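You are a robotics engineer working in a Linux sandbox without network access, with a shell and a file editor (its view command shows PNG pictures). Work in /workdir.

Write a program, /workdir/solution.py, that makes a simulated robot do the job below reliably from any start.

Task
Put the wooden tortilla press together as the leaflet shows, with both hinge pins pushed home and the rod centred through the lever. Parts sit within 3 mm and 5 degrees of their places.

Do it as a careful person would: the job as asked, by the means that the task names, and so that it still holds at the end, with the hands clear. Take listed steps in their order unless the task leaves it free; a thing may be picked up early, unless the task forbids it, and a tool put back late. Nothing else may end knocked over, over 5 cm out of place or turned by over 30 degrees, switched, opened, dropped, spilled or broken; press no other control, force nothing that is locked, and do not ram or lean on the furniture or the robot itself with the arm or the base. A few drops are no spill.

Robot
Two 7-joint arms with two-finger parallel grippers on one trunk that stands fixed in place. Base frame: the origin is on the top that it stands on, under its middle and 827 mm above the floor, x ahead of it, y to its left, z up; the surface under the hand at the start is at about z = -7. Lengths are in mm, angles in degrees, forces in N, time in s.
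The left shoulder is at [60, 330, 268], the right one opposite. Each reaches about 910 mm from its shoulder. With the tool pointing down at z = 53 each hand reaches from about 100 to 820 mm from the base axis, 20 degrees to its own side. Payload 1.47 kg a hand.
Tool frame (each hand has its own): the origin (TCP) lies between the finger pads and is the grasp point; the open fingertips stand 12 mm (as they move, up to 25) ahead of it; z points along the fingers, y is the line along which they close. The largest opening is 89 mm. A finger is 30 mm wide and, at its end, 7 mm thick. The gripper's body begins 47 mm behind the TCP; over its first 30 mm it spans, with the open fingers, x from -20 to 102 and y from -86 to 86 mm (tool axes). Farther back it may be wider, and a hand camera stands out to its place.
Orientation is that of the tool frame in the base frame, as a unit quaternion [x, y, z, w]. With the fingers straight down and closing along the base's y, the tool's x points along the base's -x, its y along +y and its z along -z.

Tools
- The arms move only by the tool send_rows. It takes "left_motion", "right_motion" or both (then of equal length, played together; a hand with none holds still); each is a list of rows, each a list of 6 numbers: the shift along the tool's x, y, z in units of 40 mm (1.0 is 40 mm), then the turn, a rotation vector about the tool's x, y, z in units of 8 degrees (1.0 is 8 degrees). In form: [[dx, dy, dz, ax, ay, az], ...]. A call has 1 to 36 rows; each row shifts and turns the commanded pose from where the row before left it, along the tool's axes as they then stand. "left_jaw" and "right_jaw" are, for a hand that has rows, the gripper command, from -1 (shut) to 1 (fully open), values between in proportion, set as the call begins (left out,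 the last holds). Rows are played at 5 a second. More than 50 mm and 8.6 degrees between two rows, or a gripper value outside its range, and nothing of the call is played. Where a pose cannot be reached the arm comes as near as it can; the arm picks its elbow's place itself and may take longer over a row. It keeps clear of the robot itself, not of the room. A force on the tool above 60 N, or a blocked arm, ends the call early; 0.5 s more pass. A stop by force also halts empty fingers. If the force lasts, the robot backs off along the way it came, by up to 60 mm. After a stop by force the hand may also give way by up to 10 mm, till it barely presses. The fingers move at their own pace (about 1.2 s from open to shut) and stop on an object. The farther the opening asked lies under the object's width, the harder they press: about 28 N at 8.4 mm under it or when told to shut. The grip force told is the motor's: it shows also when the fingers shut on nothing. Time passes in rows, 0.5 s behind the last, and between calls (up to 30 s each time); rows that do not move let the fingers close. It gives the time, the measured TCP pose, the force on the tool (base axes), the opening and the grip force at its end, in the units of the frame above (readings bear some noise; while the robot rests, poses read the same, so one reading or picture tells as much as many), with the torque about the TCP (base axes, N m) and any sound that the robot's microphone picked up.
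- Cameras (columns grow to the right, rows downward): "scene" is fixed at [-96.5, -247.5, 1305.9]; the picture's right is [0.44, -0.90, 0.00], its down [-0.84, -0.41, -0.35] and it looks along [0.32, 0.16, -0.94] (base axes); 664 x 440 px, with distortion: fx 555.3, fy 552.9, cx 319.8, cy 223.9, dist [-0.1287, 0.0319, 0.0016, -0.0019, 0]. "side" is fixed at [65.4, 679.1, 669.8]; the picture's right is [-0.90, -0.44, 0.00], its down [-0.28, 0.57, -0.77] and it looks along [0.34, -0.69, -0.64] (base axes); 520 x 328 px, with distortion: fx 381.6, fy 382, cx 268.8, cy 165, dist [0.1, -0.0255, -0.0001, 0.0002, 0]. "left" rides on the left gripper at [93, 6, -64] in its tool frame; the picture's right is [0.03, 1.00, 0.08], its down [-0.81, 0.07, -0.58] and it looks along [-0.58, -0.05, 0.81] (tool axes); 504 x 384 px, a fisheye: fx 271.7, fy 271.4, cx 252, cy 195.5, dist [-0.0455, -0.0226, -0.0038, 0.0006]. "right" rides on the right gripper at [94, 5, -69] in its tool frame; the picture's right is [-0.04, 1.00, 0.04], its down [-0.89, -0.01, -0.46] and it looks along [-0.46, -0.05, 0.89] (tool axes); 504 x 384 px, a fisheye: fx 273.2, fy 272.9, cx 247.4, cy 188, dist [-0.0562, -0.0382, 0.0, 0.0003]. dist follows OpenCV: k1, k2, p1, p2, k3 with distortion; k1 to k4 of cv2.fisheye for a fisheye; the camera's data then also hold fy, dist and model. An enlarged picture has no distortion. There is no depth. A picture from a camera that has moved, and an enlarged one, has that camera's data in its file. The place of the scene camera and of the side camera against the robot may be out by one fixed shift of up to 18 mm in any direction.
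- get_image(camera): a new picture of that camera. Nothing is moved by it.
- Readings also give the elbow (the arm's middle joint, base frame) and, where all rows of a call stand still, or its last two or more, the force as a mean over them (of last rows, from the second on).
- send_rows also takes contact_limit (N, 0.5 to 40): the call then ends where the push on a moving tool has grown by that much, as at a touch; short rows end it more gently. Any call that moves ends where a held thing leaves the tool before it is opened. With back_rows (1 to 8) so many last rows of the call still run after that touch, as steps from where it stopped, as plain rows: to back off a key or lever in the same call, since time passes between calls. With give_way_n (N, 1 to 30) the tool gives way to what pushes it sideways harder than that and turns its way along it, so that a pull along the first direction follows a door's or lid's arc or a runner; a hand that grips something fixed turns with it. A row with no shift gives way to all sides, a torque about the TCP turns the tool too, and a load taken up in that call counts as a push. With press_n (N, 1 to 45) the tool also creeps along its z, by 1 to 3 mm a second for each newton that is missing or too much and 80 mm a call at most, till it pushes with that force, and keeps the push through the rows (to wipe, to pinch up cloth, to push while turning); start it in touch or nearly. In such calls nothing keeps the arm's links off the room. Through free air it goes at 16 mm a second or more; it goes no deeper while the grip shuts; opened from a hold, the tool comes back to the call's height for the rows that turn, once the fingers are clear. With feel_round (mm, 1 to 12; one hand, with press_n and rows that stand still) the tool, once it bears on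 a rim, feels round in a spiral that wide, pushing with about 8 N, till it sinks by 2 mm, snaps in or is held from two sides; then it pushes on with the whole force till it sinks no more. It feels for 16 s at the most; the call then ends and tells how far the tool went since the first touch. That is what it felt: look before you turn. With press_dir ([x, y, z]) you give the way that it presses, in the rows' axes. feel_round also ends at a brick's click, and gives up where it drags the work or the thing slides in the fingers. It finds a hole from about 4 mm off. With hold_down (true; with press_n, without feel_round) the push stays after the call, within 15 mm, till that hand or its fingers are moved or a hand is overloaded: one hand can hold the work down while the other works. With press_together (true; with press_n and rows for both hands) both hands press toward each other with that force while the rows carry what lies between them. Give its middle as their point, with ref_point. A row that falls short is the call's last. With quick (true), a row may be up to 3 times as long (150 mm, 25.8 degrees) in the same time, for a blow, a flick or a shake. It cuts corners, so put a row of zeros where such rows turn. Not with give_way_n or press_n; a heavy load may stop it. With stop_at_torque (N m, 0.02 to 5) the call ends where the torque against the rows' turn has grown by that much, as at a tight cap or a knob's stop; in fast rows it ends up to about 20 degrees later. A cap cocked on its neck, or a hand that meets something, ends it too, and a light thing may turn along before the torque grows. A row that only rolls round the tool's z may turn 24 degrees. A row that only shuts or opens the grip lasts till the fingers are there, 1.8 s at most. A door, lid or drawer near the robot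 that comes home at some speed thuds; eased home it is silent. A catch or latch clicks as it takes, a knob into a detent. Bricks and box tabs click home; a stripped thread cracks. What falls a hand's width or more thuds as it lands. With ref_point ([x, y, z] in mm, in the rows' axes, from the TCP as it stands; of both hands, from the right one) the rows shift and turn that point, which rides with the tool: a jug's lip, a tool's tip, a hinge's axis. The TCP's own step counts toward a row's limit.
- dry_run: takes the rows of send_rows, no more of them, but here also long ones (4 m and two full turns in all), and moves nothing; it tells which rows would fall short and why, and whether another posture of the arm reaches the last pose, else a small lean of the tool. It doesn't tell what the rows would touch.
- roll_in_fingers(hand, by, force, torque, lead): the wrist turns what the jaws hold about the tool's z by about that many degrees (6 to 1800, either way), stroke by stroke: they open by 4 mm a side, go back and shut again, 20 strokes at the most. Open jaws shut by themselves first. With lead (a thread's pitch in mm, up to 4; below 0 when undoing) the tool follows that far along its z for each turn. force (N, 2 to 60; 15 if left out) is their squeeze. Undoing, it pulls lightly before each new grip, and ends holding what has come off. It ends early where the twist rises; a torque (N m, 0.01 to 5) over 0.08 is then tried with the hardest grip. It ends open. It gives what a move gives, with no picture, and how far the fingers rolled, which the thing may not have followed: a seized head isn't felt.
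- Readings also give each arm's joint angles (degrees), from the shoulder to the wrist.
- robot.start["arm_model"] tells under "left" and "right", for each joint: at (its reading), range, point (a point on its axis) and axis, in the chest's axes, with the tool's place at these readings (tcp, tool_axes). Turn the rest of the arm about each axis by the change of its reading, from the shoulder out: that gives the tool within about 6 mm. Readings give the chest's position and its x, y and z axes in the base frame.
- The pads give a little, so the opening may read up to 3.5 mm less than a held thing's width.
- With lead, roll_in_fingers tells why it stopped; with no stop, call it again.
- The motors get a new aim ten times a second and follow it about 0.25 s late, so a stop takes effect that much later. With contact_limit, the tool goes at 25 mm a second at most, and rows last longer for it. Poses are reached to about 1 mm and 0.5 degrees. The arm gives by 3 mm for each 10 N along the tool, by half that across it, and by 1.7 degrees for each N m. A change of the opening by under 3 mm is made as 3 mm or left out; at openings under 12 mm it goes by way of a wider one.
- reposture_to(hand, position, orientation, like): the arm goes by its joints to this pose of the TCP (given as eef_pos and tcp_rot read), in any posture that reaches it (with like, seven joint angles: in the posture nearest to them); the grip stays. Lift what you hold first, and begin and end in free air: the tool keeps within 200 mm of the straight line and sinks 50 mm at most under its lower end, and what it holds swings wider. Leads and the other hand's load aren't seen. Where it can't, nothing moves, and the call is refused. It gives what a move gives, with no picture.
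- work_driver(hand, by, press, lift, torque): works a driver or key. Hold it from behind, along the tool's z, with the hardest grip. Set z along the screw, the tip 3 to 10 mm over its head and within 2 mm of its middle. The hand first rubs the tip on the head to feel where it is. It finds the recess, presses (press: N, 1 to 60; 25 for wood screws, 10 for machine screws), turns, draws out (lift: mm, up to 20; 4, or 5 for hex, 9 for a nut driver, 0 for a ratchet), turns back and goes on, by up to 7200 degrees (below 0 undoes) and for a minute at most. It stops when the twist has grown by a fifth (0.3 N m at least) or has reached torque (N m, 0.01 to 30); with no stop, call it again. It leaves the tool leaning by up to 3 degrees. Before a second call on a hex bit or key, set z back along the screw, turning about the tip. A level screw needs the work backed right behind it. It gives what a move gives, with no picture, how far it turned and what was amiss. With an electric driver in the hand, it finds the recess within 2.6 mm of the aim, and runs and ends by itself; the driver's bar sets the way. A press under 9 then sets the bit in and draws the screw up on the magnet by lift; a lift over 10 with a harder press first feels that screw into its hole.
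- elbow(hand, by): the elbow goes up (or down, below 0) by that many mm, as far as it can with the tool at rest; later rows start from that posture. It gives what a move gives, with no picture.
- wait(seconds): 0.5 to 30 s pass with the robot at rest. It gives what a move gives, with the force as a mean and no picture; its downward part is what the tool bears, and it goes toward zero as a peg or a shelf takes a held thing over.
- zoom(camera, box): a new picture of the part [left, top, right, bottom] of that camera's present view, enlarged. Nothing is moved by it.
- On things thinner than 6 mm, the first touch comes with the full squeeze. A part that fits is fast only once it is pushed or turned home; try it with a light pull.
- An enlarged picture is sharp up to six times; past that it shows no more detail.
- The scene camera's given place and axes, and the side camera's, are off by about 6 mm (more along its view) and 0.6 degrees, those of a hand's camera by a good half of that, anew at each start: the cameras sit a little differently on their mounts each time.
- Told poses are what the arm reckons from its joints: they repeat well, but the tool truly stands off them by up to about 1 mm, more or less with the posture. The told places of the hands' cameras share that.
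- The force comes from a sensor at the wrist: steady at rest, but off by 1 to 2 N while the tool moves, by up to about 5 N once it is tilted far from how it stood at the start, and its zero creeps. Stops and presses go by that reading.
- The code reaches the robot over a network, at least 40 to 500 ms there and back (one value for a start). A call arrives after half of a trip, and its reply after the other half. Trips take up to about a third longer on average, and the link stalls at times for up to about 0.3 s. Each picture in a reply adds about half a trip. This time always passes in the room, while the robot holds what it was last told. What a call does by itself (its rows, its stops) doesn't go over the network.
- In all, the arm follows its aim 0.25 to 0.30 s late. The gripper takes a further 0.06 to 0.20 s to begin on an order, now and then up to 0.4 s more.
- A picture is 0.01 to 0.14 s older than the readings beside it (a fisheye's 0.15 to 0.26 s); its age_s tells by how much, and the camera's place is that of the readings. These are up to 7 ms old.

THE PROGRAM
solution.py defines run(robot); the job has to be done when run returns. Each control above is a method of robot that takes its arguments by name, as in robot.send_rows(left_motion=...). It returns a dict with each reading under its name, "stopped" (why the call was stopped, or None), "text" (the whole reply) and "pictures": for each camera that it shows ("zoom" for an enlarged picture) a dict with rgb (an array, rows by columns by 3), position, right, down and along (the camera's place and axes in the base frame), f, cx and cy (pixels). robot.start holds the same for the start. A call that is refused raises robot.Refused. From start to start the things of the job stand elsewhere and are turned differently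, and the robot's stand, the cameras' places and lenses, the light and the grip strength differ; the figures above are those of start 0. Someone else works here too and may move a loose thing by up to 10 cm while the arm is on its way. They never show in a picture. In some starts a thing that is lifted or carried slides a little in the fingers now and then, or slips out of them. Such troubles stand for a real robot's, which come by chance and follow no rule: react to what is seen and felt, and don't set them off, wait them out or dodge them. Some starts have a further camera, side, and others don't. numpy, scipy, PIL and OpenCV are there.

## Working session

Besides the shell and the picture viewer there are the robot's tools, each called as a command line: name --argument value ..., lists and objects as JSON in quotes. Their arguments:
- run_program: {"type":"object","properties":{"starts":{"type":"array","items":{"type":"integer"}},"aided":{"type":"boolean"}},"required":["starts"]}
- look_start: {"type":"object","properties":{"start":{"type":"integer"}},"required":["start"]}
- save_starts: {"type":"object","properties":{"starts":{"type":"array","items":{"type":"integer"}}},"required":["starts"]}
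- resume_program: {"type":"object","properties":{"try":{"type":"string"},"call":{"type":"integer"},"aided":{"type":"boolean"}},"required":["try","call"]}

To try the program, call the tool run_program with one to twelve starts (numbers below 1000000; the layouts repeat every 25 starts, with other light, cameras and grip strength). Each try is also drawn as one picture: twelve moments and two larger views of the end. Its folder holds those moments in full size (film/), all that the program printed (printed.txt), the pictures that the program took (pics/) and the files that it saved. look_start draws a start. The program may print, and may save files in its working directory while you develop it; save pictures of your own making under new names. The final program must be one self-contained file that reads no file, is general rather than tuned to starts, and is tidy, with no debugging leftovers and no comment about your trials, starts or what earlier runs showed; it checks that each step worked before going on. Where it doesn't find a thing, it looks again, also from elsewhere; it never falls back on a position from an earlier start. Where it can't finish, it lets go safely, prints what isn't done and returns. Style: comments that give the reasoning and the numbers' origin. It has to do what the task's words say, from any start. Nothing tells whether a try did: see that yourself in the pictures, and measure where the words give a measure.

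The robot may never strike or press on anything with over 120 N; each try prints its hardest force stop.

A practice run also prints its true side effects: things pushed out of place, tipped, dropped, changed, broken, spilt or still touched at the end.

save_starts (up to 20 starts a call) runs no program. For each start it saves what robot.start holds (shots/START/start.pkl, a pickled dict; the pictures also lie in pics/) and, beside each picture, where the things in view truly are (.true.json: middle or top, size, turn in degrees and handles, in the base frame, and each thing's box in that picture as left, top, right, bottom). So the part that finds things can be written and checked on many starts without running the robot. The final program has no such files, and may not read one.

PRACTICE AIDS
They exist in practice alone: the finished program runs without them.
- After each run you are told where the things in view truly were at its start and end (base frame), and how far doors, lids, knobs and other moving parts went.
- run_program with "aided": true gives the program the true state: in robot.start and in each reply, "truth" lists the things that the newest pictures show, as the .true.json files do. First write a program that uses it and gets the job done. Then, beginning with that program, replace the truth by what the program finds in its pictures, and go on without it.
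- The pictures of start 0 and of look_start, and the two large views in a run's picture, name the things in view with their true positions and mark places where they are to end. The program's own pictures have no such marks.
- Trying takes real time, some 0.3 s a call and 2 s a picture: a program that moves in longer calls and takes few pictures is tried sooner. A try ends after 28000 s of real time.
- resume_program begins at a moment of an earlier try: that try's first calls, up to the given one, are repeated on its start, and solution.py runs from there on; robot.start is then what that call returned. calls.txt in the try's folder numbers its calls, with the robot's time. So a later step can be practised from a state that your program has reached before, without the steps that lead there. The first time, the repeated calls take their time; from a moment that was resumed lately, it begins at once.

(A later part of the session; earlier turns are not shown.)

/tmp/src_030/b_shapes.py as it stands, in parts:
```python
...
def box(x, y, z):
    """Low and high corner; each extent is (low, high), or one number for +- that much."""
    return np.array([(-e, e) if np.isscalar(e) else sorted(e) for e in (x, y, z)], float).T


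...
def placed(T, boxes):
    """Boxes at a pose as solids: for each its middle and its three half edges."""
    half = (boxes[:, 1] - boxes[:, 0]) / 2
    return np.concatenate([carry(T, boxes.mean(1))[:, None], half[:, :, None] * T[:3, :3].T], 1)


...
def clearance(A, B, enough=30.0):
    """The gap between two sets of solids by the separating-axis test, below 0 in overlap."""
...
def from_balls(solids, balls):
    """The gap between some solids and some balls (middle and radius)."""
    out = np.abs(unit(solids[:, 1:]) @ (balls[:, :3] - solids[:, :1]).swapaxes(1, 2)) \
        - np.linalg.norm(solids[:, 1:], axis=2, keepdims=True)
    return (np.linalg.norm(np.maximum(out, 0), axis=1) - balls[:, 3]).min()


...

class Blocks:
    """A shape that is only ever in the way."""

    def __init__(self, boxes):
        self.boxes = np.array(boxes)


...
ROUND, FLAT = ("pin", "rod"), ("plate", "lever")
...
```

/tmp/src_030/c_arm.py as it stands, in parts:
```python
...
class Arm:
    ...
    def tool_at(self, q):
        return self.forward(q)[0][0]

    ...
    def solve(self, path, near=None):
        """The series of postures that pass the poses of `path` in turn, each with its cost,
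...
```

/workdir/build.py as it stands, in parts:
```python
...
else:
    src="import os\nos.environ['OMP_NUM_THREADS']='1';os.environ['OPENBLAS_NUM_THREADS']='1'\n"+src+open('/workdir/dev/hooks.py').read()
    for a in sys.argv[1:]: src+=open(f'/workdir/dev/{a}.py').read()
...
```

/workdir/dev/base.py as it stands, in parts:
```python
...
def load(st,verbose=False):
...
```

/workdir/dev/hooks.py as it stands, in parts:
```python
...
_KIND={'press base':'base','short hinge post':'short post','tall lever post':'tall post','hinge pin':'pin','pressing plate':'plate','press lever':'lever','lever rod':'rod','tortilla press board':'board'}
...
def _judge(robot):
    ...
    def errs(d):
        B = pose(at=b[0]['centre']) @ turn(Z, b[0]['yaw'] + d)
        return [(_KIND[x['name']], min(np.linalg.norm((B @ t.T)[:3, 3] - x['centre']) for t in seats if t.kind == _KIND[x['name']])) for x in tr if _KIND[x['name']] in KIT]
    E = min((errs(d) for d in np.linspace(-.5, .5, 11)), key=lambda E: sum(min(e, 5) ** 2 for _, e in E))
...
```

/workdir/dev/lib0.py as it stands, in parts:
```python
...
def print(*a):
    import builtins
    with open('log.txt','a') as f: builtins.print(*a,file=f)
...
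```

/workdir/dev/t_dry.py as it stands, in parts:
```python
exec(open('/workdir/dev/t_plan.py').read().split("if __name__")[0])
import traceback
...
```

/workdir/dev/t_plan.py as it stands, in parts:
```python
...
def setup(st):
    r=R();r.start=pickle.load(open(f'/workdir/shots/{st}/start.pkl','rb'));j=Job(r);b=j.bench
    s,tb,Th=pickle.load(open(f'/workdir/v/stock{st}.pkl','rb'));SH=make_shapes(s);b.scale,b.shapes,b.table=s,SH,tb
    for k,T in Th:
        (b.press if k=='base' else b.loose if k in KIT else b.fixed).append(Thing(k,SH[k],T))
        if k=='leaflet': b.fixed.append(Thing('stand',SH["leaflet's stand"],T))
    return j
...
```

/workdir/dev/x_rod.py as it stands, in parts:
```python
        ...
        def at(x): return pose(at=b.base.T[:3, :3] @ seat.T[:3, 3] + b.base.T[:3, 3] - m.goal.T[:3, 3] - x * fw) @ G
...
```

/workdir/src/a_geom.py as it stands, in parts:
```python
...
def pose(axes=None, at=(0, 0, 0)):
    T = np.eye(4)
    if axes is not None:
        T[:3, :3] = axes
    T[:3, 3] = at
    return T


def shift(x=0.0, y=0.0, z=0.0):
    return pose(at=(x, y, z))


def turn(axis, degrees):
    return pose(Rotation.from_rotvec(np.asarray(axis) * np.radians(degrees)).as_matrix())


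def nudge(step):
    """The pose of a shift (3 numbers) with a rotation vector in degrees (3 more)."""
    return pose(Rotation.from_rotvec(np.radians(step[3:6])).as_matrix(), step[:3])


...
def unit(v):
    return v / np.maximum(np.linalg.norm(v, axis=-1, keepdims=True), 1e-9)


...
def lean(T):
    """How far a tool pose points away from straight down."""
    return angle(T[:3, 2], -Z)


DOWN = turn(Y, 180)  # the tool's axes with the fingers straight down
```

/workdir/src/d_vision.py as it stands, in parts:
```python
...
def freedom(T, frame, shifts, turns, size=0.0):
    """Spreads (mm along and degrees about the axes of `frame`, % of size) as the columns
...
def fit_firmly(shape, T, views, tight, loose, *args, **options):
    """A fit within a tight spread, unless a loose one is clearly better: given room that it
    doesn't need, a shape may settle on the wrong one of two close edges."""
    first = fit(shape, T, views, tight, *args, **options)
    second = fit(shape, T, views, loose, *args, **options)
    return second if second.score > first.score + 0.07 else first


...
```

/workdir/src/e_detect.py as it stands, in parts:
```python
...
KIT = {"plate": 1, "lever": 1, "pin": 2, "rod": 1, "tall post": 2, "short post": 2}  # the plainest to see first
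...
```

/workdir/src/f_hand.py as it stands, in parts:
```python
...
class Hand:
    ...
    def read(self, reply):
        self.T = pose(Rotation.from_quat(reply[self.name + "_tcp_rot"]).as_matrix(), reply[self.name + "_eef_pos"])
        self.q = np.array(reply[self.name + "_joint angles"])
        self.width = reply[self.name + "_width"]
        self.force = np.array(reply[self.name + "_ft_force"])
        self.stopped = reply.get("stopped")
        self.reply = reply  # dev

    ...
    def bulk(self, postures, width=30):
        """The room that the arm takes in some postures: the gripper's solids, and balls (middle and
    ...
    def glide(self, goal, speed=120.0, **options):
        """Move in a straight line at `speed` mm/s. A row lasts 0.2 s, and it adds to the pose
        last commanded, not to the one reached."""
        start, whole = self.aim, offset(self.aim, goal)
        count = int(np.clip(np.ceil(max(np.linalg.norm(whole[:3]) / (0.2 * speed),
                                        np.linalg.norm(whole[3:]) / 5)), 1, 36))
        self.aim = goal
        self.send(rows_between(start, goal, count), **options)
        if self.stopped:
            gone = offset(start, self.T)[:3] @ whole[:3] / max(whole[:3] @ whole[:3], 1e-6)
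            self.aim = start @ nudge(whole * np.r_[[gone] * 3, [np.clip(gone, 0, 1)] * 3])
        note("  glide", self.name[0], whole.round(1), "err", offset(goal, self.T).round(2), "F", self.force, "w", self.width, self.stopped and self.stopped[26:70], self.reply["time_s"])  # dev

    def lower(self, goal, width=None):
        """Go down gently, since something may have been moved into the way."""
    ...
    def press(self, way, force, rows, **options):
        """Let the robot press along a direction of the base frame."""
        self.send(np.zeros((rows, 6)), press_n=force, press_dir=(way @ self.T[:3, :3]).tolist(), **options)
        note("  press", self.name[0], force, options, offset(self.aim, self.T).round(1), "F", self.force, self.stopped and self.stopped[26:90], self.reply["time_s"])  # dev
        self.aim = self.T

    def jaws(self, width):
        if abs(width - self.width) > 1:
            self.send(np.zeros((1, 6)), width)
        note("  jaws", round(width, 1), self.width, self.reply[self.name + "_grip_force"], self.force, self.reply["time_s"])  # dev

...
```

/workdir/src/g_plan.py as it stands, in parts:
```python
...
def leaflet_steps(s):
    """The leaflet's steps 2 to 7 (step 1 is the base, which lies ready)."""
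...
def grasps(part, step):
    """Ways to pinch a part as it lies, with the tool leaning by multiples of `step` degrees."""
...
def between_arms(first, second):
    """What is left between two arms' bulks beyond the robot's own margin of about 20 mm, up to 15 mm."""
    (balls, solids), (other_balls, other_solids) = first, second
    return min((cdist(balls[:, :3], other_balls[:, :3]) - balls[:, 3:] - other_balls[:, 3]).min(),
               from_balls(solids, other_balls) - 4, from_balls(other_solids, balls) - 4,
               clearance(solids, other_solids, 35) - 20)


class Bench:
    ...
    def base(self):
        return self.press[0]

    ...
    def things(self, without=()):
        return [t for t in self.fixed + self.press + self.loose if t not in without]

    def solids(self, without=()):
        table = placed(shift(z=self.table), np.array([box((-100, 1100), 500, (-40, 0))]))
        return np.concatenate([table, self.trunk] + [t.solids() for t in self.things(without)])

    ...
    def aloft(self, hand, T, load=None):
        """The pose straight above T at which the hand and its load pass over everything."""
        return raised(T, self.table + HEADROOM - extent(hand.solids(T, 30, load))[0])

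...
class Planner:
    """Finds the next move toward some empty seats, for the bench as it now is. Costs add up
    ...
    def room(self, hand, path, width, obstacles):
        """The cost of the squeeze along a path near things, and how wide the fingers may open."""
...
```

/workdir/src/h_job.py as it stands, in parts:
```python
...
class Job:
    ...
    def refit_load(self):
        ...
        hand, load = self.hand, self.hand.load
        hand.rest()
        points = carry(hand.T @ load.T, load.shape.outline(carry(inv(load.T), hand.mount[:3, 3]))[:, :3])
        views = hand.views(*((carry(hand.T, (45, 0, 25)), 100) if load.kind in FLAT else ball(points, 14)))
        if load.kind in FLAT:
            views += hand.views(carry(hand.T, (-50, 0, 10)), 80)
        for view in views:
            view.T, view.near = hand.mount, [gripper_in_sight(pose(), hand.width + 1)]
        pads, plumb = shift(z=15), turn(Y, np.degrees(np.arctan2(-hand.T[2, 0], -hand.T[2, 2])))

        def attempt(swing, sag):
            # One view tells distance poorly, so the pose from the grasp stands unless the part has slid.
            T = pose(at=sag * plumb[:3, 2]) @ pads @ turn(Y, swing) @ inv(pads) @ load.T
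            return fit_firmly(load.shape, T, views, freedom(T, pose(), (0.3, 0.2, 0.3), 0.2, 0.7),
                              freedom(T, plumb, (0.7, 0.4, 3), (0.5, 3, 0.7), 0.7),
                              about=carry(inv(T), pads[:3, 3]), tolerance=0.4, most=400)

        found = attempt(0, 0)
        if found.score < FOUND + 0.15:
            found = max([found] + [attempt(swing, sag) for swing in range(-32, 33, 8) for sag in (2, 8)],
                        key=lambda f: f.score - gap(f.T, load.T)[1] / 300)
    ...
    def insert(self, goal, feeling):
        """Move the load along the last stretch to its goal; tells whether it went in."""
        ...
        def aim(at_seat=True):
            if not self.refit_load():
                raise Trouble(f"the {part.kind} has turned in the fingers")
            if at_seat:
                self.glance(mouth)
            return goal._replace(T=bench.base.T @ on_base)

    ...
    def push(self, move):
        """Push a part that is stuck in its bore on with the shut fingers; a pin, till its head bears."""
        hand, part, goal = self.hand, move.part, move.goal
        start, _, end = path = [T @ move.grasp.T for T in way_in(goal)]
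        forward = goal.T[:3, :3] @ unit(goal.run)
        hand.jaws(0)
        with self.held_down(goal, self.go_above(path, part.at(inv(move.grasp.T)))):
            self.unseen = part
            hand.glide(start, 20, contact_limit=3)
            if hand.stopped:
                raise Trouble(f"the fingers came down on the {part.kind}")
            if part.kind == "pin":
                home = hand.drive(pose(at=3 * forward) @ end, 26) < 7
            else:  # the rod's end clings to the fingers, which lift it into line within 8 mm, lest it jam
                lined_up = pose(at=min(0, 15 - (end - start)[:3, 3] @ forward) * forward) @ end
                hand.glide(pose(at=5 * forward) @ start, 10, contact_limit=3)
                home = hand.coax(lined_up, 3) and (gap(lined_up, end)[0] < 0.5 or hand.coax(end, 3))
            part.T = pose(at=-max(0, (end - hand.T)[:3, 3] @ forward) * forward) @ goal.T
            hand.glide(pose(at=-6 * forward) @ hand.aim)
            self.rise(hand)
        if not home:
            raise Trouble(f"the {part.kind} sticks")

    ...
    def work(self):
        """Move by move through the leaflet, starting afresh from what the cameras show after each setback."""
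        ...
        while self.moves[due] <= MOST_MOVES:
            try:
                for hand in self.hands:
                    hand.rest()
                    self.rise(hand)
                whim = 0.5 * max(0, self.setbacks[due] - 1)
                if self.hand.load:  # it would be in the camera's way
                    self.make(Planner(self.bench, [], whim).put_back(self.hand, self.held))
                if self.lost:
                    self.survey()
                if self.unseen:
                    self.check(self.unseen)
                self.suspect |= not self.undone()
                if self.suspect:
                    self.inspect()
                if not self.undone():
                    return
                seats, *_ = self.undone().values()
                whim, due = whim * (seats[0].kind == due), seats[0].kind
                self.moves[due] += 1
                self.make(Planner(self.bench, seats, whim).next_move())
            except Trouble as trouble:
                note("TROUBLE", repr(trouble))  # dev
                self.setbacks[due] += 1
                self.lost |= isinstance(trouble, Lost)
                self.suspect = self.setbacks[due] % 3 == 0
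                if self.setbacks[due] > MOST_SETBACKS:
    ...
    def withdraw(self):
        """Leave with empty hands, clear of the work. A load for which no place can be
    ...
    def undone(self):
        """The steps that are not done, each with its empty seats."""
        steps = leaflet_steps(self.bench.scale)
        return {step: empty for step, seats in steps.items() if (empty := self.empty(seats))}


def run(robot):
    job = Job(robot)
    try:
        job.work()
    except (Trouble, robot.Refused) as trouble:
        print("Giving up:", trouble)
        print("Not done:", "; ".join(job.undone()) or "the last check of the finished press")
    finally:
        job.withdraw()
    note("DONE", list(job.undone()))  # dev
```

```bash
cd /workdir && cat > /tmp/e.py <<'EOF'
import sys;sys.path.insert(0,'/workdir');from sub import *
sub('src/b_shapes.py',('''class Blocks:''','''class ByItsEnds:
    """A turned shape whose ends count threefold: where distance has to be told from one view, its
    shiny sides mislead."""

    def __init__(self, shape):
        self.shape, self.paint = shape, shape.paint

    def outline(self, eye):
        lines = self.shape.outline(eye)
        return np.repeat(lines, np.where(np.abs(lines[:, 3]) > 0.99, 1, 3), 0)


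class Blocks:'''))
sub('src/h_job.py',('''            return fit_firmly(load.shape, T, views, freedom(T, pose(), (0.3, 0.2, 0.3), 0.2, 0.7),
                              freedom(T, plumb, (0.7, 0.4, 3), (0.5, 3, 0.7), 0.7),
''','''            return fit_firmly(shape, T, views, freedom(T, pose(), *tight, 0.7),
                              freedom(T, plumb, (0.7, 0.4, 3), (0.5, 0.8 if load.kind in ROUND else 3, 0.7), 0.7),
'''),('''-hand.T[2, 2])))

        def attempt(swing''','''-hand.T[2, 2])))
        shape = ByItsEnds(load.shape) if load.kind == "rod" else load.shape
        tight = ((0.7, 0.4, 0.3), (0.2, 0.2, 0.5)) if load.kind in ROUND else ((0.3, 0.2, 0.3), 0.2)

        def attempt(swing'''),
('''        forward = goal.T[:3, :3] @ unit(goal.run)
        hand.jaws(0)''','''        forward = goal.T[:3, 0] * np.sign(goal.run[0])
        hand.jaws(0)'''),
('''pose(at=5 * forward) @ start, 10, contact_limit=3)''','''pose(at=6.5 * forward) @ start, 5, contact_limit=2)'''),
('''                    return
                seats, *_''','''                    return
                if self.lost:
                    continue
                seats, *_'''),
('''    try:
        job.work()
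    except (Trouble, robot.Refused) as trouble:
        print("Giving up:", trouble)
        print("Not done:", "; ".join(job.undone()) or "the last check of the finished press")
    finally:
        job.withdraw()
''','''    try:
        try:
            job.work()
        finally:
            job.withdraw()
    except (Trouble, robot.Refused) as trouble:
        print("Gave up:", trouble)
        print("Not done:", "; ".join(job.undone()) or "the last check of the finished press")
'''))
sub('src/f_hand.py',('''            self.aim = start @ nudge(whole * np.r_[[gone] * 3, [np.clip(gone, 0, 1)] * 3])
''','''            self.aim = start @ nudge(whole * np.r_[[gone] * 3, [np.clip(gone, 0, 1)] * 3])
            aside = (self.T - self.aim)[:3, 3]  # by more than 1.5 mm, it has given way for good
            self.aim[:3, 3] += unit(aside) * max(0, np.linalg.norm(aside) - 1.5)
'''))
sub('dev/hooks.py',("for x in tr if _KIND[x['name']] in KIT]","for x in tr if _KIND[x['name']] in [t.kind for t in seats]]"))
EOF
python /tmp/e.py && python build.py x_rod && cat src/c_arm.py dev/t_dry.py && grep -E "TROUBLE|JUDGE|SURVEY ERR|NOWAY|DRY|SLIP|MOVE" runs/030_start11/log.txt | cut -c1-230 | sed 's/  */ /g'
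```

```text
2446 lines


# ---------------------------------------------------------------------------
# Arm kinematics
# ---------------------------------------------------------------------------

class Arm:
    """Kinematics from robot.start["arm_model"]. Left to itself the elbow wanders low and
    into joint limits, so each posture is chosen here and handed to reposture_to."""

    SWIVELS = np.arange(-75.0, 76.0, 15.0)  # tried values of joint 3, the spare freedom

    def __init__(self, model, chest):
        self.at = np.array(model["at"])
        self.low, self.high = np.array(model["range"]).T
        self.points = carry(chest, model["point"])
        self.axes = unit(np.array(model["axis"])) @ chest[:3, :3].T
        self.tool = chest @ pose(np.array(model["tool_axes"]).T, model["tcp"])
        self.cross = np.array([np.cross(np.eye(3), a) for a in self.axes])

    def forward(self, q):
        """Tool poses, joint places and joint axes for a batch of postures."""
        phi = np.radians(np.atleast_2d(q) - self.at)[:, :, None, None]
        spins = np.eye(3) + np.sin(phi) * self.cross + (1 - np.cos(phi)) * (self.cross @ self.cross)
        R, t = np.tile(np.eye(3), (len(phi), 1, 1)), np.zeros((len(phi), 3))
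        points, axes = [], []
        for j in range(7):
            points.append(R @ self.points[j] + t)
            axes.append(R @ self.axes[j])
            R = R @ spins[:, j]
            t = points[j] - R @ self.points[j]
        T = np.tile(np.eye(4), (len(phi), 1, 1))
        T[:, :3, :3], T[:, :3, 3] = R, t
        return T @ self.tool, np.stack(points, 1), np.stack(axes, 1)

    def tool_at(self, q):
        return self.forward(q)[0][0]

    def toward(self, q, goal, rounds):
        """Newton steps from a batch of postures to a tool pose, with joint 3 held."""
        free = [0, 1, 3, 4, 5, 6]
        q = q.copy()
        for _ in range(rounds):
            T, points, axes = self.forward(q)
            twist = Rotation.from_matrix(goal[:3, :3] @ T[:, :3, :3].transpose(0, 2, 1)).as_rotvec()
            error = np.c_[(goal[:3, 3] - T[:, :3, 3]) / 300, twist]  # 300 mm weigh as a radian
            if np.abs(error).max() < 1e-4:
                break
            J = np.concatenate([np.cross(axes, T[:, None, :3, 3] - points) / 300, axes], 2)[:, free]
            step = np.linalg.solve(J @ J.transpose(0, 2, 1) + 1e-3 * np.eye(6), J @ error[..., None])[..., 0]
            q[:, free] += np.degrees(step / np.maximum(1, np.abs(step).max(1, keepdims=True) / 0.5))
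        return q, np.abs(error).max(1) < 3e-3

    def allows(self, q):
        """Whether postures keep off the joints' ends. Joint 4 under 30 degrees is an almost
        stretched arm, where rows go astray; from 166 on the arm is folded onto itself."""
        return (np.minimum(q - self.low, self.high - q).min(-1) > 7) & (q[..., 3] > 30) & (q[..., 3] < 160)

    def solve(self, path, near=None):
        """The series of postures that pass the poses of `path` in turn, each with its cost,
        the best first. `near` favours little joint travel."""
        reach = path[0][:2, 3] - self.points[0, :2]
        bearing = np.degrees(np.arctan2(reach[1], reach[0])) * self.axes[0, 2]
        q = np.array([[bearing - 0.8 * s, -15, s, 110, 0, 70, roll]
                      for s in self.SWIVELS for roll in (-90, 90)])
        cost = np.zeros(len(q))
        postures = []
        for goal in path:
            q, reached = self.toward(q, goal, 8 if postures else 25)
            q = q if postures else (q + 180) % 360 - 180
            postures.append(q)
            margin = np.minimum(q - self.low, self.high - q)
            joints = self.forward(q)[1]
            elbow = joints[:, 3] - self.points[0]
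            inward = np.maximum(0, -elbow[:, 1] * np.sign(self.points[0, 1]) - 120)
            here = (np.maximum(0, 1 - margin / 45) ** 2).sum(1) * 3 + (q[:, 2] / 70) ** 2 \
                + (inward / 150) ** 2 + np.maximum(0, (55 - q[:, 3]) / 20) ** 2
            # The elbow stays above the shoulder, and the wrist in front of the robot's mast.
            good = reached & self.allows(q) & (joints[:, 3, 2] > 270) & (joints[:, 5, 0] > 30)
            cost = np.maximum(cost, np.where(good, here, np.inf))
            alive = np.isfinite(cost)
            if not alive.any():
                return []
            q, cost, postures = q[alive], cost[alive], [p[alive] for p in postures]
        if near is not None:
            cost = cost + np.abs(postures[0] - near).max(1) / 200
        return [(np.array(postures)[:, i], cost[i]) for i in cost.argsort()]
exec(open('/workdir/dev/t_plan.py').read().split("if __name__")[0])
import traceback
LOG=[]
def note(*a):
    if a and isinstance(a[0],str) and any(k in a[0] for k in os.environ.get('SHOW','TROUBLE NOWAY route').split()): print('   ',*a,flush=True)
    LOG.append(a)
show=lambda *a:0
class V:
    def __init__(s,T): s.T=T
class Ev:
    def __init__(s,*a): pass
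    def score(s,*a): return 1,1
Evidence=Ev; lengthwise=lambda shape,T,*a:T
def _swing(h,q): h.q=np.array(q); h.T=h.aim=h.arm.tool_at(q); h.swings=getattr(h,'swings',0)+1
def _glide(h,goal,speed=0,width=None,**o):
    for T in [h.T@nudge(offset(h.T,goal)*k/3) for k in (1,2,3)]: (h.q,),_=h.arm.toward(h.q[None],T,10)
    h.T=h.aim=goal; h.stopped=None
    if width is not None: h.width=width
def _jaws(h,w): h.width=getattr(h,'expect',0) if w==0 else w; h.expect=0 if w==0 else getattr(h,'expect',0)
Hand.swing=_swing;Hand.glide=_glide;Hand.jaws=_jaws;Hand.rest=lambda h:0;Hand.reaches=lambda h,p:True
Hand.views=lambda h,p,r:[V(h.T@h.mount)]
def _drive(h,g,m): h.glide(g); return 0
Hand.drive=_drive
Hand.press=lambda h,way,f,*a,**o: h.glide(raised(h.aim,-8 if f>5 else 8))
Job.refit=Job.refit_press=Job.glance=lambda *a,**k:0
Job.refit_load=lambda j:True
def _survey(j):
    for h in j.hands: h.calibrated=True
    aside=next(j.asides)
    n=[len(j.overview(h,aside)) for h in (j.hand,j.bench.other(j.hand))]
    if min(n)<9: print('    overview',n)
    j.lost,j.unseen=False,None
Job.survey=_survey
_take=Job.take
def _take2(j,m): m.hand.expect=m.grasp.width; _take(j,m)
Job.take=_take2
_post=Route.postures;RT=[]
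def _post2(r):
    t=time.time()
    try: w=_post(r);RT.append((time.time()-t,len(w)));return w
    except NoWay: RT.append((time.time()-t,0));raise
Route.postures=_post2
def dry(j):
    RT.clear();LOG.clear();t=time.time()
    try: j.work()
    except Trouble as e: print('    GAVE UP',e)
    R=np.array(RT)
    print('   undone',j.undone(),f'{time.time()-t:.0f}s routes {len(R)} {R[:,0].sum():.0f}s max {R[:,0].max():.1f}s legs',np.bincount(R[:,1].astype(int)),' '.join(f'{l[1][:2]}{l[2][0].upper()}{l[3]:.0f}{"" if l[7] else "s"}' for l in LOG if l[0]=='MOVE'),flush=True)
if __name__=='__main__':
  for st in map(int,sys.argv[1:]):
    print('start',st,flush=True);dry(setup(st))
 448 MOVE short post right 0.74 [503.77 -28.27 37.9 ] -> [429.97 95.55 33.94] True lean 0 0 [ 0. 0. 24.51] [ 0. 1. -0.] 38.2264
 524 MOVE short post left 2.1 [ 263.82 -251.26 47.22] -> [436.28 -30.79 32.45] True lean 0 0 [ 0. 0. 24.51] [ 0. 1. -0.] 38.2264
 608 MOVE plate right 2.8 [232.21 244.61 49.92] -> [351.59 29.6 47.76] True lean 0 0 [ -0. -18.99 29.14] [-1. 0. -0.] 41.9308
 703 MOVE pin right 2.89 [443.02 151.7 30.19] -> [435.17 -27.47 39.26] True lean 6 15 [-37.27 0. 19.09] [ 0.97 -0. 0.26] 32.6698
 723 TROUBLE Trouble('the pin lies otherwise than thought')
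 736 MOVE pin right 3.06 [444.56 154.6 31.9 ] -> [435.88 -26.12 39.47] True lean 1 15 [-37.27 0. 19.09] [ 0.97 -0. 0.26] 32.6698
 898 MOVE pin left 11.25 [ 183.81 -326.69 26.34] -> [400. 20. 56.13] False lean 27 28 [-10.38 5.36 26. ] [-0.87 -0.13 -0.48] 23.4088
 935 TROUBLE Trouble('the pin lies otherwise than thought')
 956 MOVE pin left 11.56 [ 183.52 -319.27 17.77] -> [400. 20. 56.13] False lean 51 54 [-15.32 0. 20.47] [ 0.5 -0. 0.87] 23.4088
 981 NOWAY left [ 59. 34. 15. 83. 32. 46. -72.] [ 60. 27. 15. 106. 73. 30. -109.] y: it found no way there; nothing moved
 981 NOWAY left [ 59. 34. 15. 83. 32. 46. -72.] [ 60. 27. 15. 106. 73. 30. -109.] y: it found no way there; nothing moved
 981 NOWAY left [ 59. 34. 15. 83. 32. 46. -72.] [ 47. 30. 30. 107. 66. 25. -106.] y: it found no way there; nothing moved
 982 NOWAY left [ 59. 34. 15. 83. 32. 46. -72.] [ 47. 30. 30. 107. 66. 25. -106.] y: it found no way there; nothing moved
 982 TROUBLE NoWay('out of reach')
 996 MOVE pin left 11.98 [ 184.31 -326.94 22.22] -> [400. 20. 56.13] False lean 25 28 [-10.38 5.36 26. ] [-0.87 -0.13 -0.48] 15.4088
1024 DRY row 1, 2, 3, 4, 5, 6 (row 1: the arm would meet the robot's body; short by 20.0 mm and 0.0 degrees; no clear posture reaches the last pose from here)
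1025 DRY row 1, 2, 3, 4, 5, 6 (row 1: the arm would meet the robot's body; short by 20.0 mm and 0.0 degrees; no clear posture reaches the last pose from here)
1026 DRY row 1, 2, 3, 4, 5, 6 (row 1: the arm would meet the robot's body; short by 20.0 mm and 0.0 degrees; no clear posture reaches the last pose from here)
1026 DRY row 1, 2, 3, 4, 5, 6 (row 1: the arm would meet the robot's body; short by 20.0 mm and 0.0 degrees; no clear posture reaches the last pose from here)
1026 TROUBLE NoWay('out of reach')
1029 MOVE pin left 12.7 [ 182.52 -309.66 24.48] -> [430.48 113.19 39.67] True lean 25 30 [-24.52 -5.35 25.98] [-0.87 0.13 -0.48] 32.6698
1048 DRY short: row 3, 4, 5, 6 (row 3: the arm would meet the robot's body; short by 17.0 mm and 0.0 degrees; another posture of the arm reaches the last pose)
1048 DRY short: row 3, 4, 5, 6 (row 3: the arm would meet the robot's body; short by 17.0 mm and 0.0 degrees; another posture of the arm reaches the last pose)
1049 DRY short: row 3, 4, 5, 6 (row 3: the arm would meet the robot's body; short by 17.0 mm and 0.0 degrees; another posture of the arm reaches the last pose)
1049 DRY short: row 3, 4, 5, 6 (row 3: the arm would meet the robot's body; short by 17.0 mm and 0.0 degrees; another posture of the arm reaches the last pose)
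1049 TROUBLE NoWay('out of reach')
1147 MOVE pin left 6.94 [ 183.45 -308.54 24.82] -> [431.62 112.88 39.31] True lean 32 38 [-26.2 -5.37 26.05] [-0.79 0.16 -0.59] 32.6698
1183 DRY short: row 3, 4, 5, 6 (row 3: the arm would meet the robot's body; short by 16.0 mm and 0.0 degrees; another posture of the arm reaches the last pose)
1183 DRY short: row 3, 4, 5, 6 (row 3: the arm would meet the robot's body; short by 16.0 mm and 0.0 degrees; another posture of the arm reaches the last pose)
1184 DRY short: row 3, 4, 5, 6 (row 3: the arm would meet the robot's body; short by 16.0 mm and 0.0 degrees; another posture of the arm reaches the last pose)
1184 DRY short: row 3, 4, 5, 6 (row 3: the arm would meet the robot's body; short by 16.0 mm and 0.0 degrees; another posture of the arm reaches the last pose)
1184 TROUBLE NoWay('out of reach')
1200 TROUBLE Lost('no hand can bring a pin to its place')
1526 MOVE pin left 6.59 [ 184.01 -310.08 25.77] -> [429.85 113.05 39.77] True lean 25 37 [-24.24 -2.39 24.15] [-0.87 0.07 -0.5 ] 32.6698
1582 TROUBLE Trouble('the pin lies otherwise than thought')
1674 MOVE pin left 12.29 [ 183.63 -324.13 21.28] -> [400. 20. 55.93] False lean 30 32 [-11.79 2.48 24.85] [-0.79 -0.08 -0.6 ] 15.4088
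1717 NOWAY left [ 50. 24. 19. 99. 12. 49. -56.] [ 61. 32. 15. 93. 26. 42. 121.] y: it found no way there; nothing moved
1717 NOWAY left [ 50. 24. 19. 99. 12. 49. -56.] [ 61. 32. 15. 93. 26. 42. 121.] y: it found no way there; nothing moved
1717 NOWAY left [ 50. 24. 19. 99. 12. 49. -56.] [ 73. 31. 0. 92. 36. 45. 115.] y: it found no way there; nothing moved
1717 NOWAY left [ 50. 24. 19. 99. 12. 49. -56.] [ 73. 31. 0. 92. 36. 45. 115.] y: it found no way there; nothing moved
1717 TROUBLE NoWay('out of reach')
1821 MOVE pin left 11.82 [ 181.74 -322.58 19.72] -> [400. 20. 55.93] False lean 29 31 [-11.57 0. 23.07] [-0.79 0. -0.61] 15.4088
1855 NOWAY left [ 60. 37. 14. 85. -13. 40. 96.] [ 50. 32. 30. 99. 10. 32. 127.] y: it found no way there; nothing moved
1856 NOWAY left [ 60. 37. 14. 85. -13. 40. 96.] [ 50. 32. 30. 99. 10. 32. 127.] y: it found no way there; nothing moved
1856 NOWAY left [ 60. 37. 14. 85. -13. 40. 96.] [ 63. 29. 15. 98. 23. 34. 118.] y: it found no way there; nothing moved
1856 NOWAY left [ 60. 37. 14. 85. -13. 40. 96.] [ 63. 29. 15. 98. 23. 34. 118.] y: it found no way there; nothing moved
1856 TROUBLE NoWay('out of reach')
1956 MOVE pin left 11.2 [ 182.71 -325.62 21.14] -> [ 400. -140. 6.31] False lean 23 25 [-10.16 2.47 24.75] [-0.87 -0.07 -0.5 ] 15.4088
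1991 NOWAY left [ 60. 37. 14. 85. -12. 40. 95.] [ 62. 35. 15. 85. 15. 50. 129.] y: it found no way there; nothing moved
1991 NOWAY left [ 60. 37. 14. 85. -12. 40. 95.] [ 62. 35. 15. 85. 15. 50. 129.] y: it found no way there; nothing moved
1991 NOWAY left [ 60. 37. 14. 85. -12. 40. 95.] [ 74. 35. 0. 85. 26. 53. 123.] y: it found no way there; nothing moved
1992 NOWAY left [ 60. 37. 14. 85. -12. 40. 95.] [ 74. 35. 0. 85. 26. 53. 123.] y: it found no way there; nothing moved
1992 TROUBLE NoWay('out of reach')
1994 JUDGE DONE 9 short 0.7 tall 369.3 pin 1.1 short 0.8 tall 282.7 pin 403.5 plate 1.6 lever 150.5 rod 278.9
```

```bash
cd /workdir && cat dev/t_plan.py | head -40; cat > /tmp/t.py <<'EOF'
exec(open('/workdir/dev/t_plan.py').read().split("if __name__")[0])
j=setup(11);b=j.bench
for t in b.things(): print(t.kind,t.T[:3,3].round(),t.T[:3,0].round(2))
h=j.hands[1];print(h.name,h.arm.low,h.arm.high, b.table)
pin=[t for t in b.loose if t.kind=='pin' and t.T[1,3]<-300][0]
for yaw in (0,90,180,270):
  for l in (0,15,30,45,60):
    T=pose(at=pin.T[:3,3])@turn(Y,l)@turn(Z,yaw)@DOWN@shift(z=-18)
    S=h.arm.solve([T]);S2=h.arm.solve([b.aloft(h,T),T])
    print(yaw,l,T[:3,2].round(2),len(S),len(S2),S and (S[0][0][0].round(),S[0][1].round(1)),clearance(h.solids(T,30),b.trunk,100).round())
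EOF
python /tmp/t.py; python -c "
import cv2
im=cv2.imread('shots/11/pics/000_scene.png');cv2.imwrite('v/a1.png',cv2.resize(im,None,fx=2,fy=2))"
```

```text
exec(open('/workdir/dev/base.py').read())
note=lambda *a:0
class R: pass
def play(j,out=print):
    b=j.bench;ok=True
    for name,seats in leaflet_steps(b.scale).items():
        for k in range(8):
            if not j.empty(seats): break
            t=time.time();pl=Planner(b,j.empty(seats))
            try: m=pl.next_move()
            except Trouble as e:
                ok=False;p=[p for p in b.loose if p.kind==seats[0].kind][0];out('  NONE',e,p.T[:3,3],round(time.time()-t,1));p.T=b.base.T@j.empty(seats)[0].T;continue
            out(f" {m.part.kind[:5]} {m.hand.name[0]} {m.cost:.1f} {lean(m.part.T@m.grasp.T):.0f}/{lean(m.goal.T@m.grasp.T):.0f}",'PUSH' if not m.grasp.width else '' if m.goal.seat else f'STAGE{m.goal.T[:3,3].round()}',f'{time.time()-t:.0f}s',end=';')
            m.part.T=upright(m.part.kind,m.goal.T)
    out();return ok
def setup(st):
    r=R();r.start=pickle.load(open(f'/workdir/shots/{st}/start.pkl','rb'));j=Job(r);b=j.bench
    s,tb,Th=pickle.load(open(f'/workdir/v/stock{st}.pkl','rb'));SH=make_shapes(s);b.scale,b.shapes,b.table=s,SH,tb
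    for k,T in Th:
        (b.press if k=='base' else b.loose if k in KIT else b.fixed).append(Thing(k,SH[k],T))
        if k=='leaflet': b.fixed.append(Thing('stand',SH["leaflet's stand"],T))
    return j
if __name__=='__main__':
  for st in map(int,sys.argv[1:]):
    print('start',st,end=':');play(setup(st))
board [328.  22.  -0.] [ 0.08 -1.    0.  ]
leaflet [597. -54.  -5.] [ 0.29 -0.96  0.  ]
stand [597. -54.  -5.] [ 0.29 -0.96  0.  ]
base [331.  28.  14.] [ 0.04 -1.    0.  ]
plate [228. 263.  21.] [0.98 0.2  0.  ]
lever [ 355. -101.   10.] [-0.16  0.99  0.  ]
pin [ 176. -330.   -0.] [-0.48 -0.87 -0.12]
pin [467. 175.   7.] [ 0.71  0.69 -0.11]
rod [ 228. -246.   14.] [-0.07  1.    0.03]
tall post [ 325. -262.   43.] [0.6 0.8 0. ]
tall post [ 415. -314.   43.] [-0.45 -0.89  0.  ]
short post [ 264. -251.   23.] [-0.68 -0.73  0.  ]
short post [505. -30.  11.] [ 0.4  -0.91  0.08]
right [-175. -116. -175.   -3. -175.  -95. -175.] [175. 118. 175. 181. 175. 178. 175.] -8.764480167851692
0 0 [ 0.  0. -1.] 0 0 [] -63.0
0 15 [-0.26  0.   -0.97] 0 0 [] -43.0
0 30 [-0.5   0.   -0.87] 0 0 [] -13.0
0 45 [-0.71  0.   -0.71] 8 0 (array([ -87.,   45.,   75.,  155.,  -41.,   76., -143.]), np.float64(2.0)) 21.0
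0 60 [-0.87  0.   -0.5 ] 12 0 (array([ -69.,   51.,   60.,  143.,  -35.,   86., -144.]), np.float64(1.1)) 36.0
90 0 [ 0.  0. -1.] 0 0 [] -16.0
90 15 [-0.26  0.   -0.97] 0 0 [] -1.0
90 30 [-0.5   0.   -0.87] 0 0 [] 18.0
90 45 [-0.71  0.   -0.71] 22 18 (array([ -0.,   7.,   0., 158.,  -0.,  60.,  90.]), np.float64(0.7)) 29.0
90 60 [-0.87  0.   -0.5 ] 18 18 (array([ -0.,  23.,   0., 145.,  -0.,  72.,  90.]), np.float64(0.1)) 33.0
180 0 [-0.  0. -1.] 0 0 [] -9.0
180 15 [-0.26  0.   -0.97] 0 0 [] 18.0
180 30 [-0.5   0.   -0.87] 0 0 [] 33.0
180 45 [-0.71  0.   -0.71] 22 18 (array([ -0.,   7.,   0., 158.,  -0.,  60.,  -0.]), np.float64(0.7)) 34.0
180 60 [-0.87  0.   -0.5 ] 18 18 (array([  0.,  23.,   0., 145.,  -0.,  72.,  -0.]), np.float64(0.1)) 36.0
270 0 [-0. -0. -1.] 0 0 [] -16.0
270 15 [-0.26 -0.   -0.97] 0 0 [] -1.0
270 30 [-0.5  -0.   -0.87] 0 0 [] 18.0
270 45 [-0.71 -0.   -0.71] 22 18 (array([  0.,   7.,   0., 158.,  -0.,  60., -90.]), np.float64(0.7)) 29.0
270 60 [-0.87 -0.   -0.5 ] 18 18 (array([  0.,  23.,   0., 145.,  -0.,  72., -90.]), np.float64(0.1)) 33.0
```

View /workdir/v/a1.png

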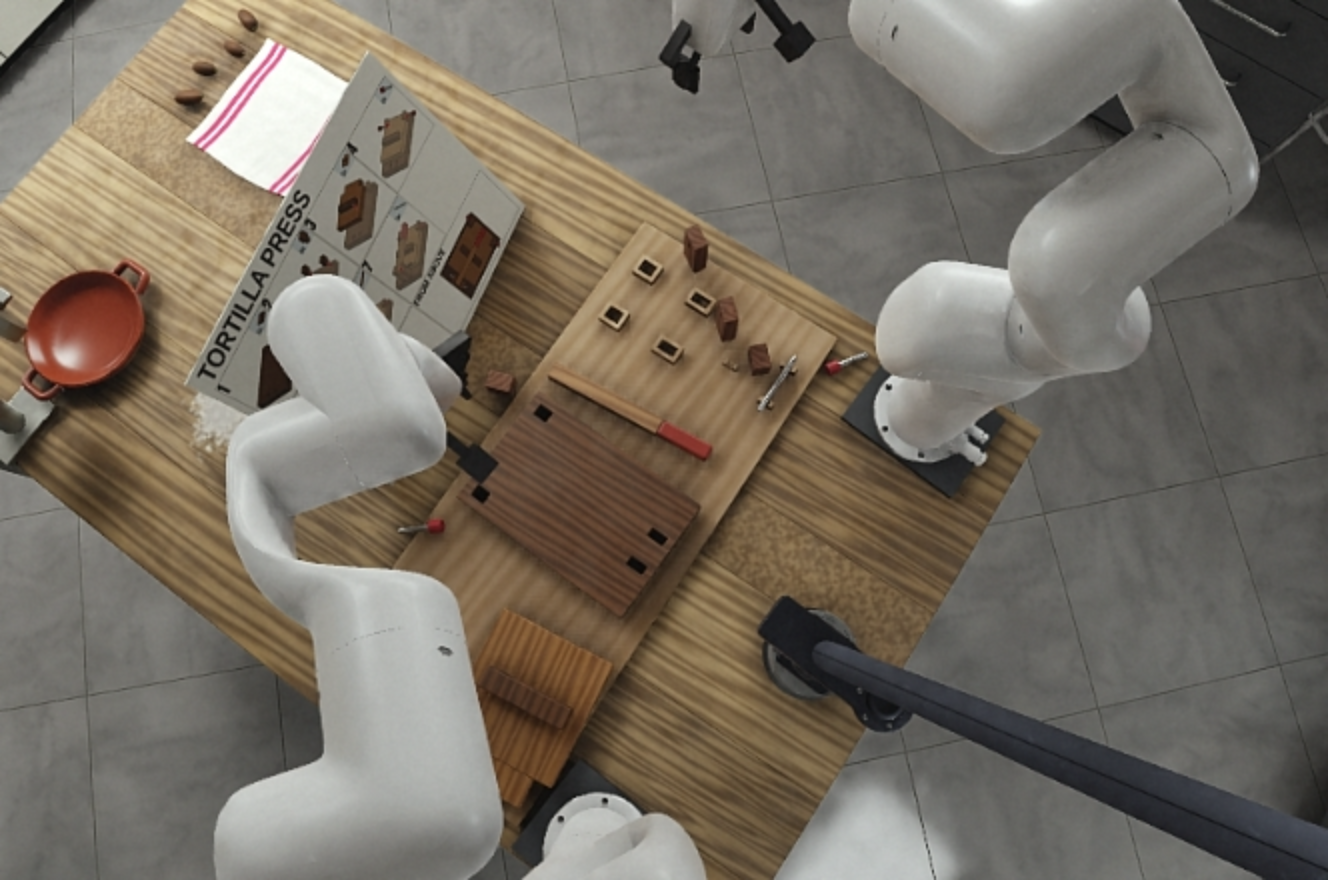

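```bash
cd /workdir && cat > /tmp/t.py <<'EOF'
exec(open('/workdir/dev/t_plan.py').read().split("if __name__")[0])
j=setup(11);b=j.bench
steps=list(leaflet_steps(b.scale).values())
for seats in steps[:2]:
    for s in seats:
        p=[p for p in b.loose if p.kind==s.kind][0];p.T=b.base.T@s.T;b.loose.remove(p);b.press.append(p)
pin=[t for t in b.loose if t.kind=='pin' and t.T[1,3]<-300][0]
pl=Planner(b,steps[2]);ob=b.solids([pin])
for h in j.hands:
  C=Counter();out=[]
  for g in grasps(pin,7.5):
    T=pin.T@g.T
    c,o=pl.room(h,[T],g.width,ob)
    S=h.arm.solve([b.aloft(h,T,pin.at(inv(g.T))),T])
    r=max([between_arms(h.bulk(p),b.parked[h]) for p,_ in S],default=-99) if o else -99
    C[o is not None,bool(S),r>-10]+=1
    if S and (h.name=='right' or r>-10): out.append((round(g.cost+c+S[0][1],1),round(r),round(g.cost,1),round(c,1),round(S[0][1],1),round(lean(T)),T[:3,2].round(2),T[:3,0].round(1),g.T[:3,3].round(),round(g.width),[t.kind for t in b.things([pin]) if clearance(h.solids(T,g.width+8),t.solids())<1],clearance(h.solids(T,g.width+8),b.trunk,99).round()))
  print(h.name,C)
  for o in sorted(out,key=lambda o:(o[0] if h.name=='right' else -o[1],o[2]))[:12]: print(*o)
EOF
time python /tmp/t.py | sed 's/np.float64//g;s/np\.//g'
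```

```text
left Counter({(False, True, False): 214, (False, False, False): 125, (True, True, True_): 20, (True, True, False_): 12, (True, False, False): 5})
2.5 10 2.0 0.0 0.5 53 [-0.44 -0.67 -0.6 ] [-0.2 -0.6  0.8] [-16.   3.  22.] 7 [] 21.0
2.5 10 2.1 0.0 0.5 46 [-0.41 -0.59 -0.69] [-0.2 -0.7  0.7] [-15.   3.  24.] 7 [] 18.0
1.6 9 1.2 0.0 0.4 31 [-0.16 -0.5  -0.85] [ 0.5  0.7 -0.5] [-26.  -3.  24.] 17 ['board'] 15.0
1.9 4 1.4 0.0 0.5 53 [-0.39 -0.7  -0.6 ] [-0.3 -0.5  0.8] [-15.   0.  20.] 7 [] 17.0
2.6 4 1.9 0.1 0.5 31 [-0.34 -0.4  -0.85] [ 0.3  0.8 -0.5] [-12.   3.  25.] 7 [] 13.0
3.2 4 2.4 0.2 0.6 27 [-0.39 -0.24 -0.89] [ 0.3  0.9 -0.4] [-10.   7.  26.] 7 [] 19.0
2.3 3 1.9 0.0 0.5 34 [-0.07 -0.55 -0.83] [ 0.6  0.7 -0.5] [-26.  -7.  26.] 17 [] 9.0
2.5 2 2.0 0.0 0.5 39 [-0.38 -0.5  -0.78] [-0.3 -0.7  0.6] [-13.   3.  24.] 7 [] 16.0
1.5 0 1.0 0.1 0.4 24 [-0.09 -0.4  -0.91] [ 0.5  0.8 -0.4] [-24.  -3.  24.] 17 ['board'] 7.0
2.6 -1 1.8 0.2 0.6 24 [-0.29 -0.29 -0.91] [ 0.4  0.8 -0.4] [-10.   3.  25.] 7 [] 11.0
1.8 -2 1.4 0.0 0.4 53 [-0.33 -0.73 -0.6 ] [-0.4 -0.5  0.8] [-30.  -3.  22.] 17 [] 8.0
3.2 -2 2.2 0.2 0.7 21 [-0.34 -0.12 -0.93] [ 0.4  0.9 -0.3] [-7.  7. 26.] 7 [] 15.0
right Counter({(False, False, False): 321, (True, False, False): 38, (False, True, False): 16, (True, True, True): 1})
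4.5 15 2.0 0.0 2.5 53 [-0.44 -0.67 -0.6 ] [-0.2 -0.6  0.8] [-16.   3.  22.] 7 [] 21.0
inf -99 0.9 inf 0.4 61 [-0.42 -0.76 -0.49] [ 0.2  0.4 -0.9] [-30.   0.  17.] 17 ['board', 'rod'] 31.0
inf -99 0.9 inf 0.7 53 [-0.39 -0.7  -0.6 ] [ 0.3  0.5 -0.8] [-29.   0.  19.] 17 ['board', 'rod'] 31.0
inf -99 1.3 inf 0.5 61 [-0.42 -0.76 -0.49] [ 0.2  0.4 -0.9] [-16.   0.  19.] 7 ['board', 'rod'] 26.0
inf -99 1.4 inf 0.6 53 [-0.44 -0.67 -0.6 ] [ 0.2  0.6 -0.8] [-30.   3.  22.] 17 ['board', 'rod'] 33.0
inf -99 1.4 inf 0.7 53 [-0.33 -0.73 -0.6 ] [ 0.4  0.5 -0.8] [-30.  -3.  22.] 17 ['board', 'rod'] 29.0
inf -99 1.4 inf 2.3 53 [-0.44 -0.67 -0.6 ] [-0.2 -0.6  0.8] [-30.   3.  22.] 17 ['board'] 31.0
inf -99 1.4 inf 0.8 53 [-0.39 -0.7  -0.6 ] [ 0.3  0.5 -0.8] [-15.   0.  20.] 7 ['board', 'rod'] 22.0
inf -99 1.5 inf 0.3 61 [-0.46 -0.74 -0.49] [ 0.1  0.5 -0.9] [-31.   3.  20.] 17 ['board', 'rod'] 33.0
inf -99 1.5 inf 0.4 61 [-0.38 -0.79 -0.49] [ 0.3  0.4 -0.9] [-31.  -3.  20.] 17 ['board', 'rod'] 29.0
inf -99 1.5 inf 2.0 61 [-0.46 -0.74 -0.49] [-0.1 -0.5  0.9] [-31.   3.  20.] 17 ['board', 'rod'] 33.0
inf -99 1.8 inf 0.6 61 [-0.42 -0.76 -0.49] [ 0.2  0.4 -0.9] [-0.  0. 20.] 7 ['board', 'rod'] 10.0
real	0m7.800s
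user	0m7.704s
sys	0m0.064s
```

```bash
cd /workdir && cat > /tmp/t2.py <<'EOF'
exec(open('/workdir/dev/t_plan.py').read().split("if __name__")[0])
import re
j=setup(11);b=j.bench;h=j.hands[0]
seen=set()
for run in ('027_start11','030_start11'):
  L=open(f'/workdir/runs/{run}/log.txt').read().splitlines()
  for k,l in enumerate(L):
    if 'swing left' in l:
        q=np.array(re.findall(r'\[([^]]*)\]',l)[1].split(),float);T=h.arm.tool_at(q)
        r=[round(between_arms(h.bulk(q,w),b.parked[h])) for w in (30,89)]
        nx=L[k+1].split()[1]
        if (min(r)<12 or nx in('NOWAY','DRY')) and tuple(T[:3,3].round(-1)) not in seen:
            seen.add(tuple(T[:3,3].round(-1)));B,S=h.bulk(q,89);OB,_=b.parked[h]
            d=[[from_balls(s[None],o[None]) for o in OB] for s in S];i=np.unravel_index(np.argmin(d),np.shape(d))
            big=placed(T,np.array([box((-20,102),86,(-77,-47))]))
            print(run,l.split()[0],T[:3,3].round(),T[:3,2].round(2),T[:3,0].round(1),r,nx,'solid',i[0],'ball',OB[i[1]].round(),'big',round(from_balls(big,OB)), L[k+1][-130:-60] if nx=='DRY' else '')
EOF
python /tmp/t2.py | cut -c1-220; grep -n -A22 "def finger_boxes" src/*.py | cut -c1-150
```

```text
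027_start11 1730 [ 186. -308.  164.] [-0.03 -0.52 -0.85] [ 0.5  0.7 -0.5] [15, -1] glide solid 0 ball [  60. -330.  143.   77.] big 20 
030_start11 981 [ 182. -319.  161.] [-0.38 -0.68 -0.63] [-0.3 -0.5  0.8] [8, -8] NOWAY solid 5 ball [  60. -330.  143.   77.] big -22 
030_start11 981 [ 184. -316.  152.] [-0.39 -0.67 -0.63] [-0.3 -0.6  0.8] [10, -6] NOWAY solid 5 ball [  60. -330.  143.   77.] big -17 
030_start11 1020 [ 189. -326.  164.] [-0.37 -0.22 -0.9 ] [ 0.3  0.9 -0.3] [15, -1] DRY solid 0 ball [  60. -330.  143.   77.] big 6 6 (row 1: the arm would meet the robot's body; short by 20.0 mm and 0.
030_start11 1046 [ 179. -312.  162.] [ 0.02 -0.43 -0.9 ] [ 0.6  0.7 -0.3] [-1, -8] DRY solid 0 ball [  60. -330.  143.   77.] big 10 6 (row 3: the arm would meet the robot's body; short by 17.0 mm and 0.
030_start11 1048 [ 180. -313.  171.] [ 0.02 -0.44 -0.9 ] [ 0.6  0.7 -0.3] [0, -7] DRY solid 0 ball [  60. -330.  143.   77.] big 10 6 (row 3: the arm would meet the robot's body; short by 17.0 mm and 0.
030_start11 1698 [ 206. -326.  151.] [-0.33 -0.38 -0.87] [ 0.3  0.8 -0.5] [15, 11] swing solid 0 ball [  60. -330.  143.   77.] big 24 
030_start11 1856 [ 177. -326.  165.] [-0.23 -0.43 -0.87] [ 0.4  0.8 -0.5] [4, -14] NOWAY solid 0 ball [  60. -330.  143.   77.] big 2 
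030_start11 1990 [ 190. -328.  165.] [-0.27 -0.29 -0.92] [ 0.4  0.8 -0.4] [15, -2] NOWAY solid 0 ball [  60. -330.  143.   77.] big 5 
src/b_shapes.py:309:def finger_boxes(width):
src/b_shapes.py-310-    """Pads, their backing, and the links up to the gripper's body, in the tool frame."""
src/b_shapes.py-311-    w, tip = width / 2, fingertip(width)
src/b_shapes.py-312-    return np.array([b for side in (-1, 1) for b in (
src/b_shapes.py-313-        box(15.3, (side * w, side * (w + 7.5)), (tip - 39, tip)),
src/b_shapes.py-314-        box(8, (side * w, side * (w + 15)), (tip - 45, tip - 9)),
src/b_shapes.py-315-        box(14, (side * w, side * (w + 17)), (tip - 75, tip - 39)),
src/b_shapes.py-316-        box(8, (side * w, side * (w + 28)), (tip - 80, tip - 46)),
src/b_shapes.py-317-        box(8, (side * w, side * min(w + 51, 87)), (tip - 90, tip - 56)))])
src/b_shapes.py-318-
src/b_shapes.py-319-
src/b_shapes.py-320-def gripper_in_sight(T, width):
src/b_shapes.py-321-    """What a hand's camera can see of its own gripper."""
src/b_shapes.py-322-    return Thing("gripper", Blocks([*(finger_boxes(width) + [[-0.7], [0.7]]), box((-20, 32), 51, (-90, -46))]), T)
src/b_shapes.py-323-
src/b_shapes.py-324-
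src/b_shapes.py-325-def open_finger_outline(width):
src/b_shapes.py-326-    """The open fingers' silhouette as a hand camera sees it (tool frame), fitted once
src/b_shapes.py-327-    together with views of the base from many sides."""
src/b_shapes.py-328-    def at(x, y, z, side):
src/b_shapes.py-329-        return x, side * (width / 2 + y), z
src/b_shapes.py-330-    return Lines([(at(*a, side), at(*b, side)) for side in (-1, 1) for a, b in (
src/b_shapes.py-331-        ((15, 7.77, 8.5), (15, 7.77, 1.5)), ((6.88, 14.82, -1.5), (6.88, 14.82, -17.5)),
```

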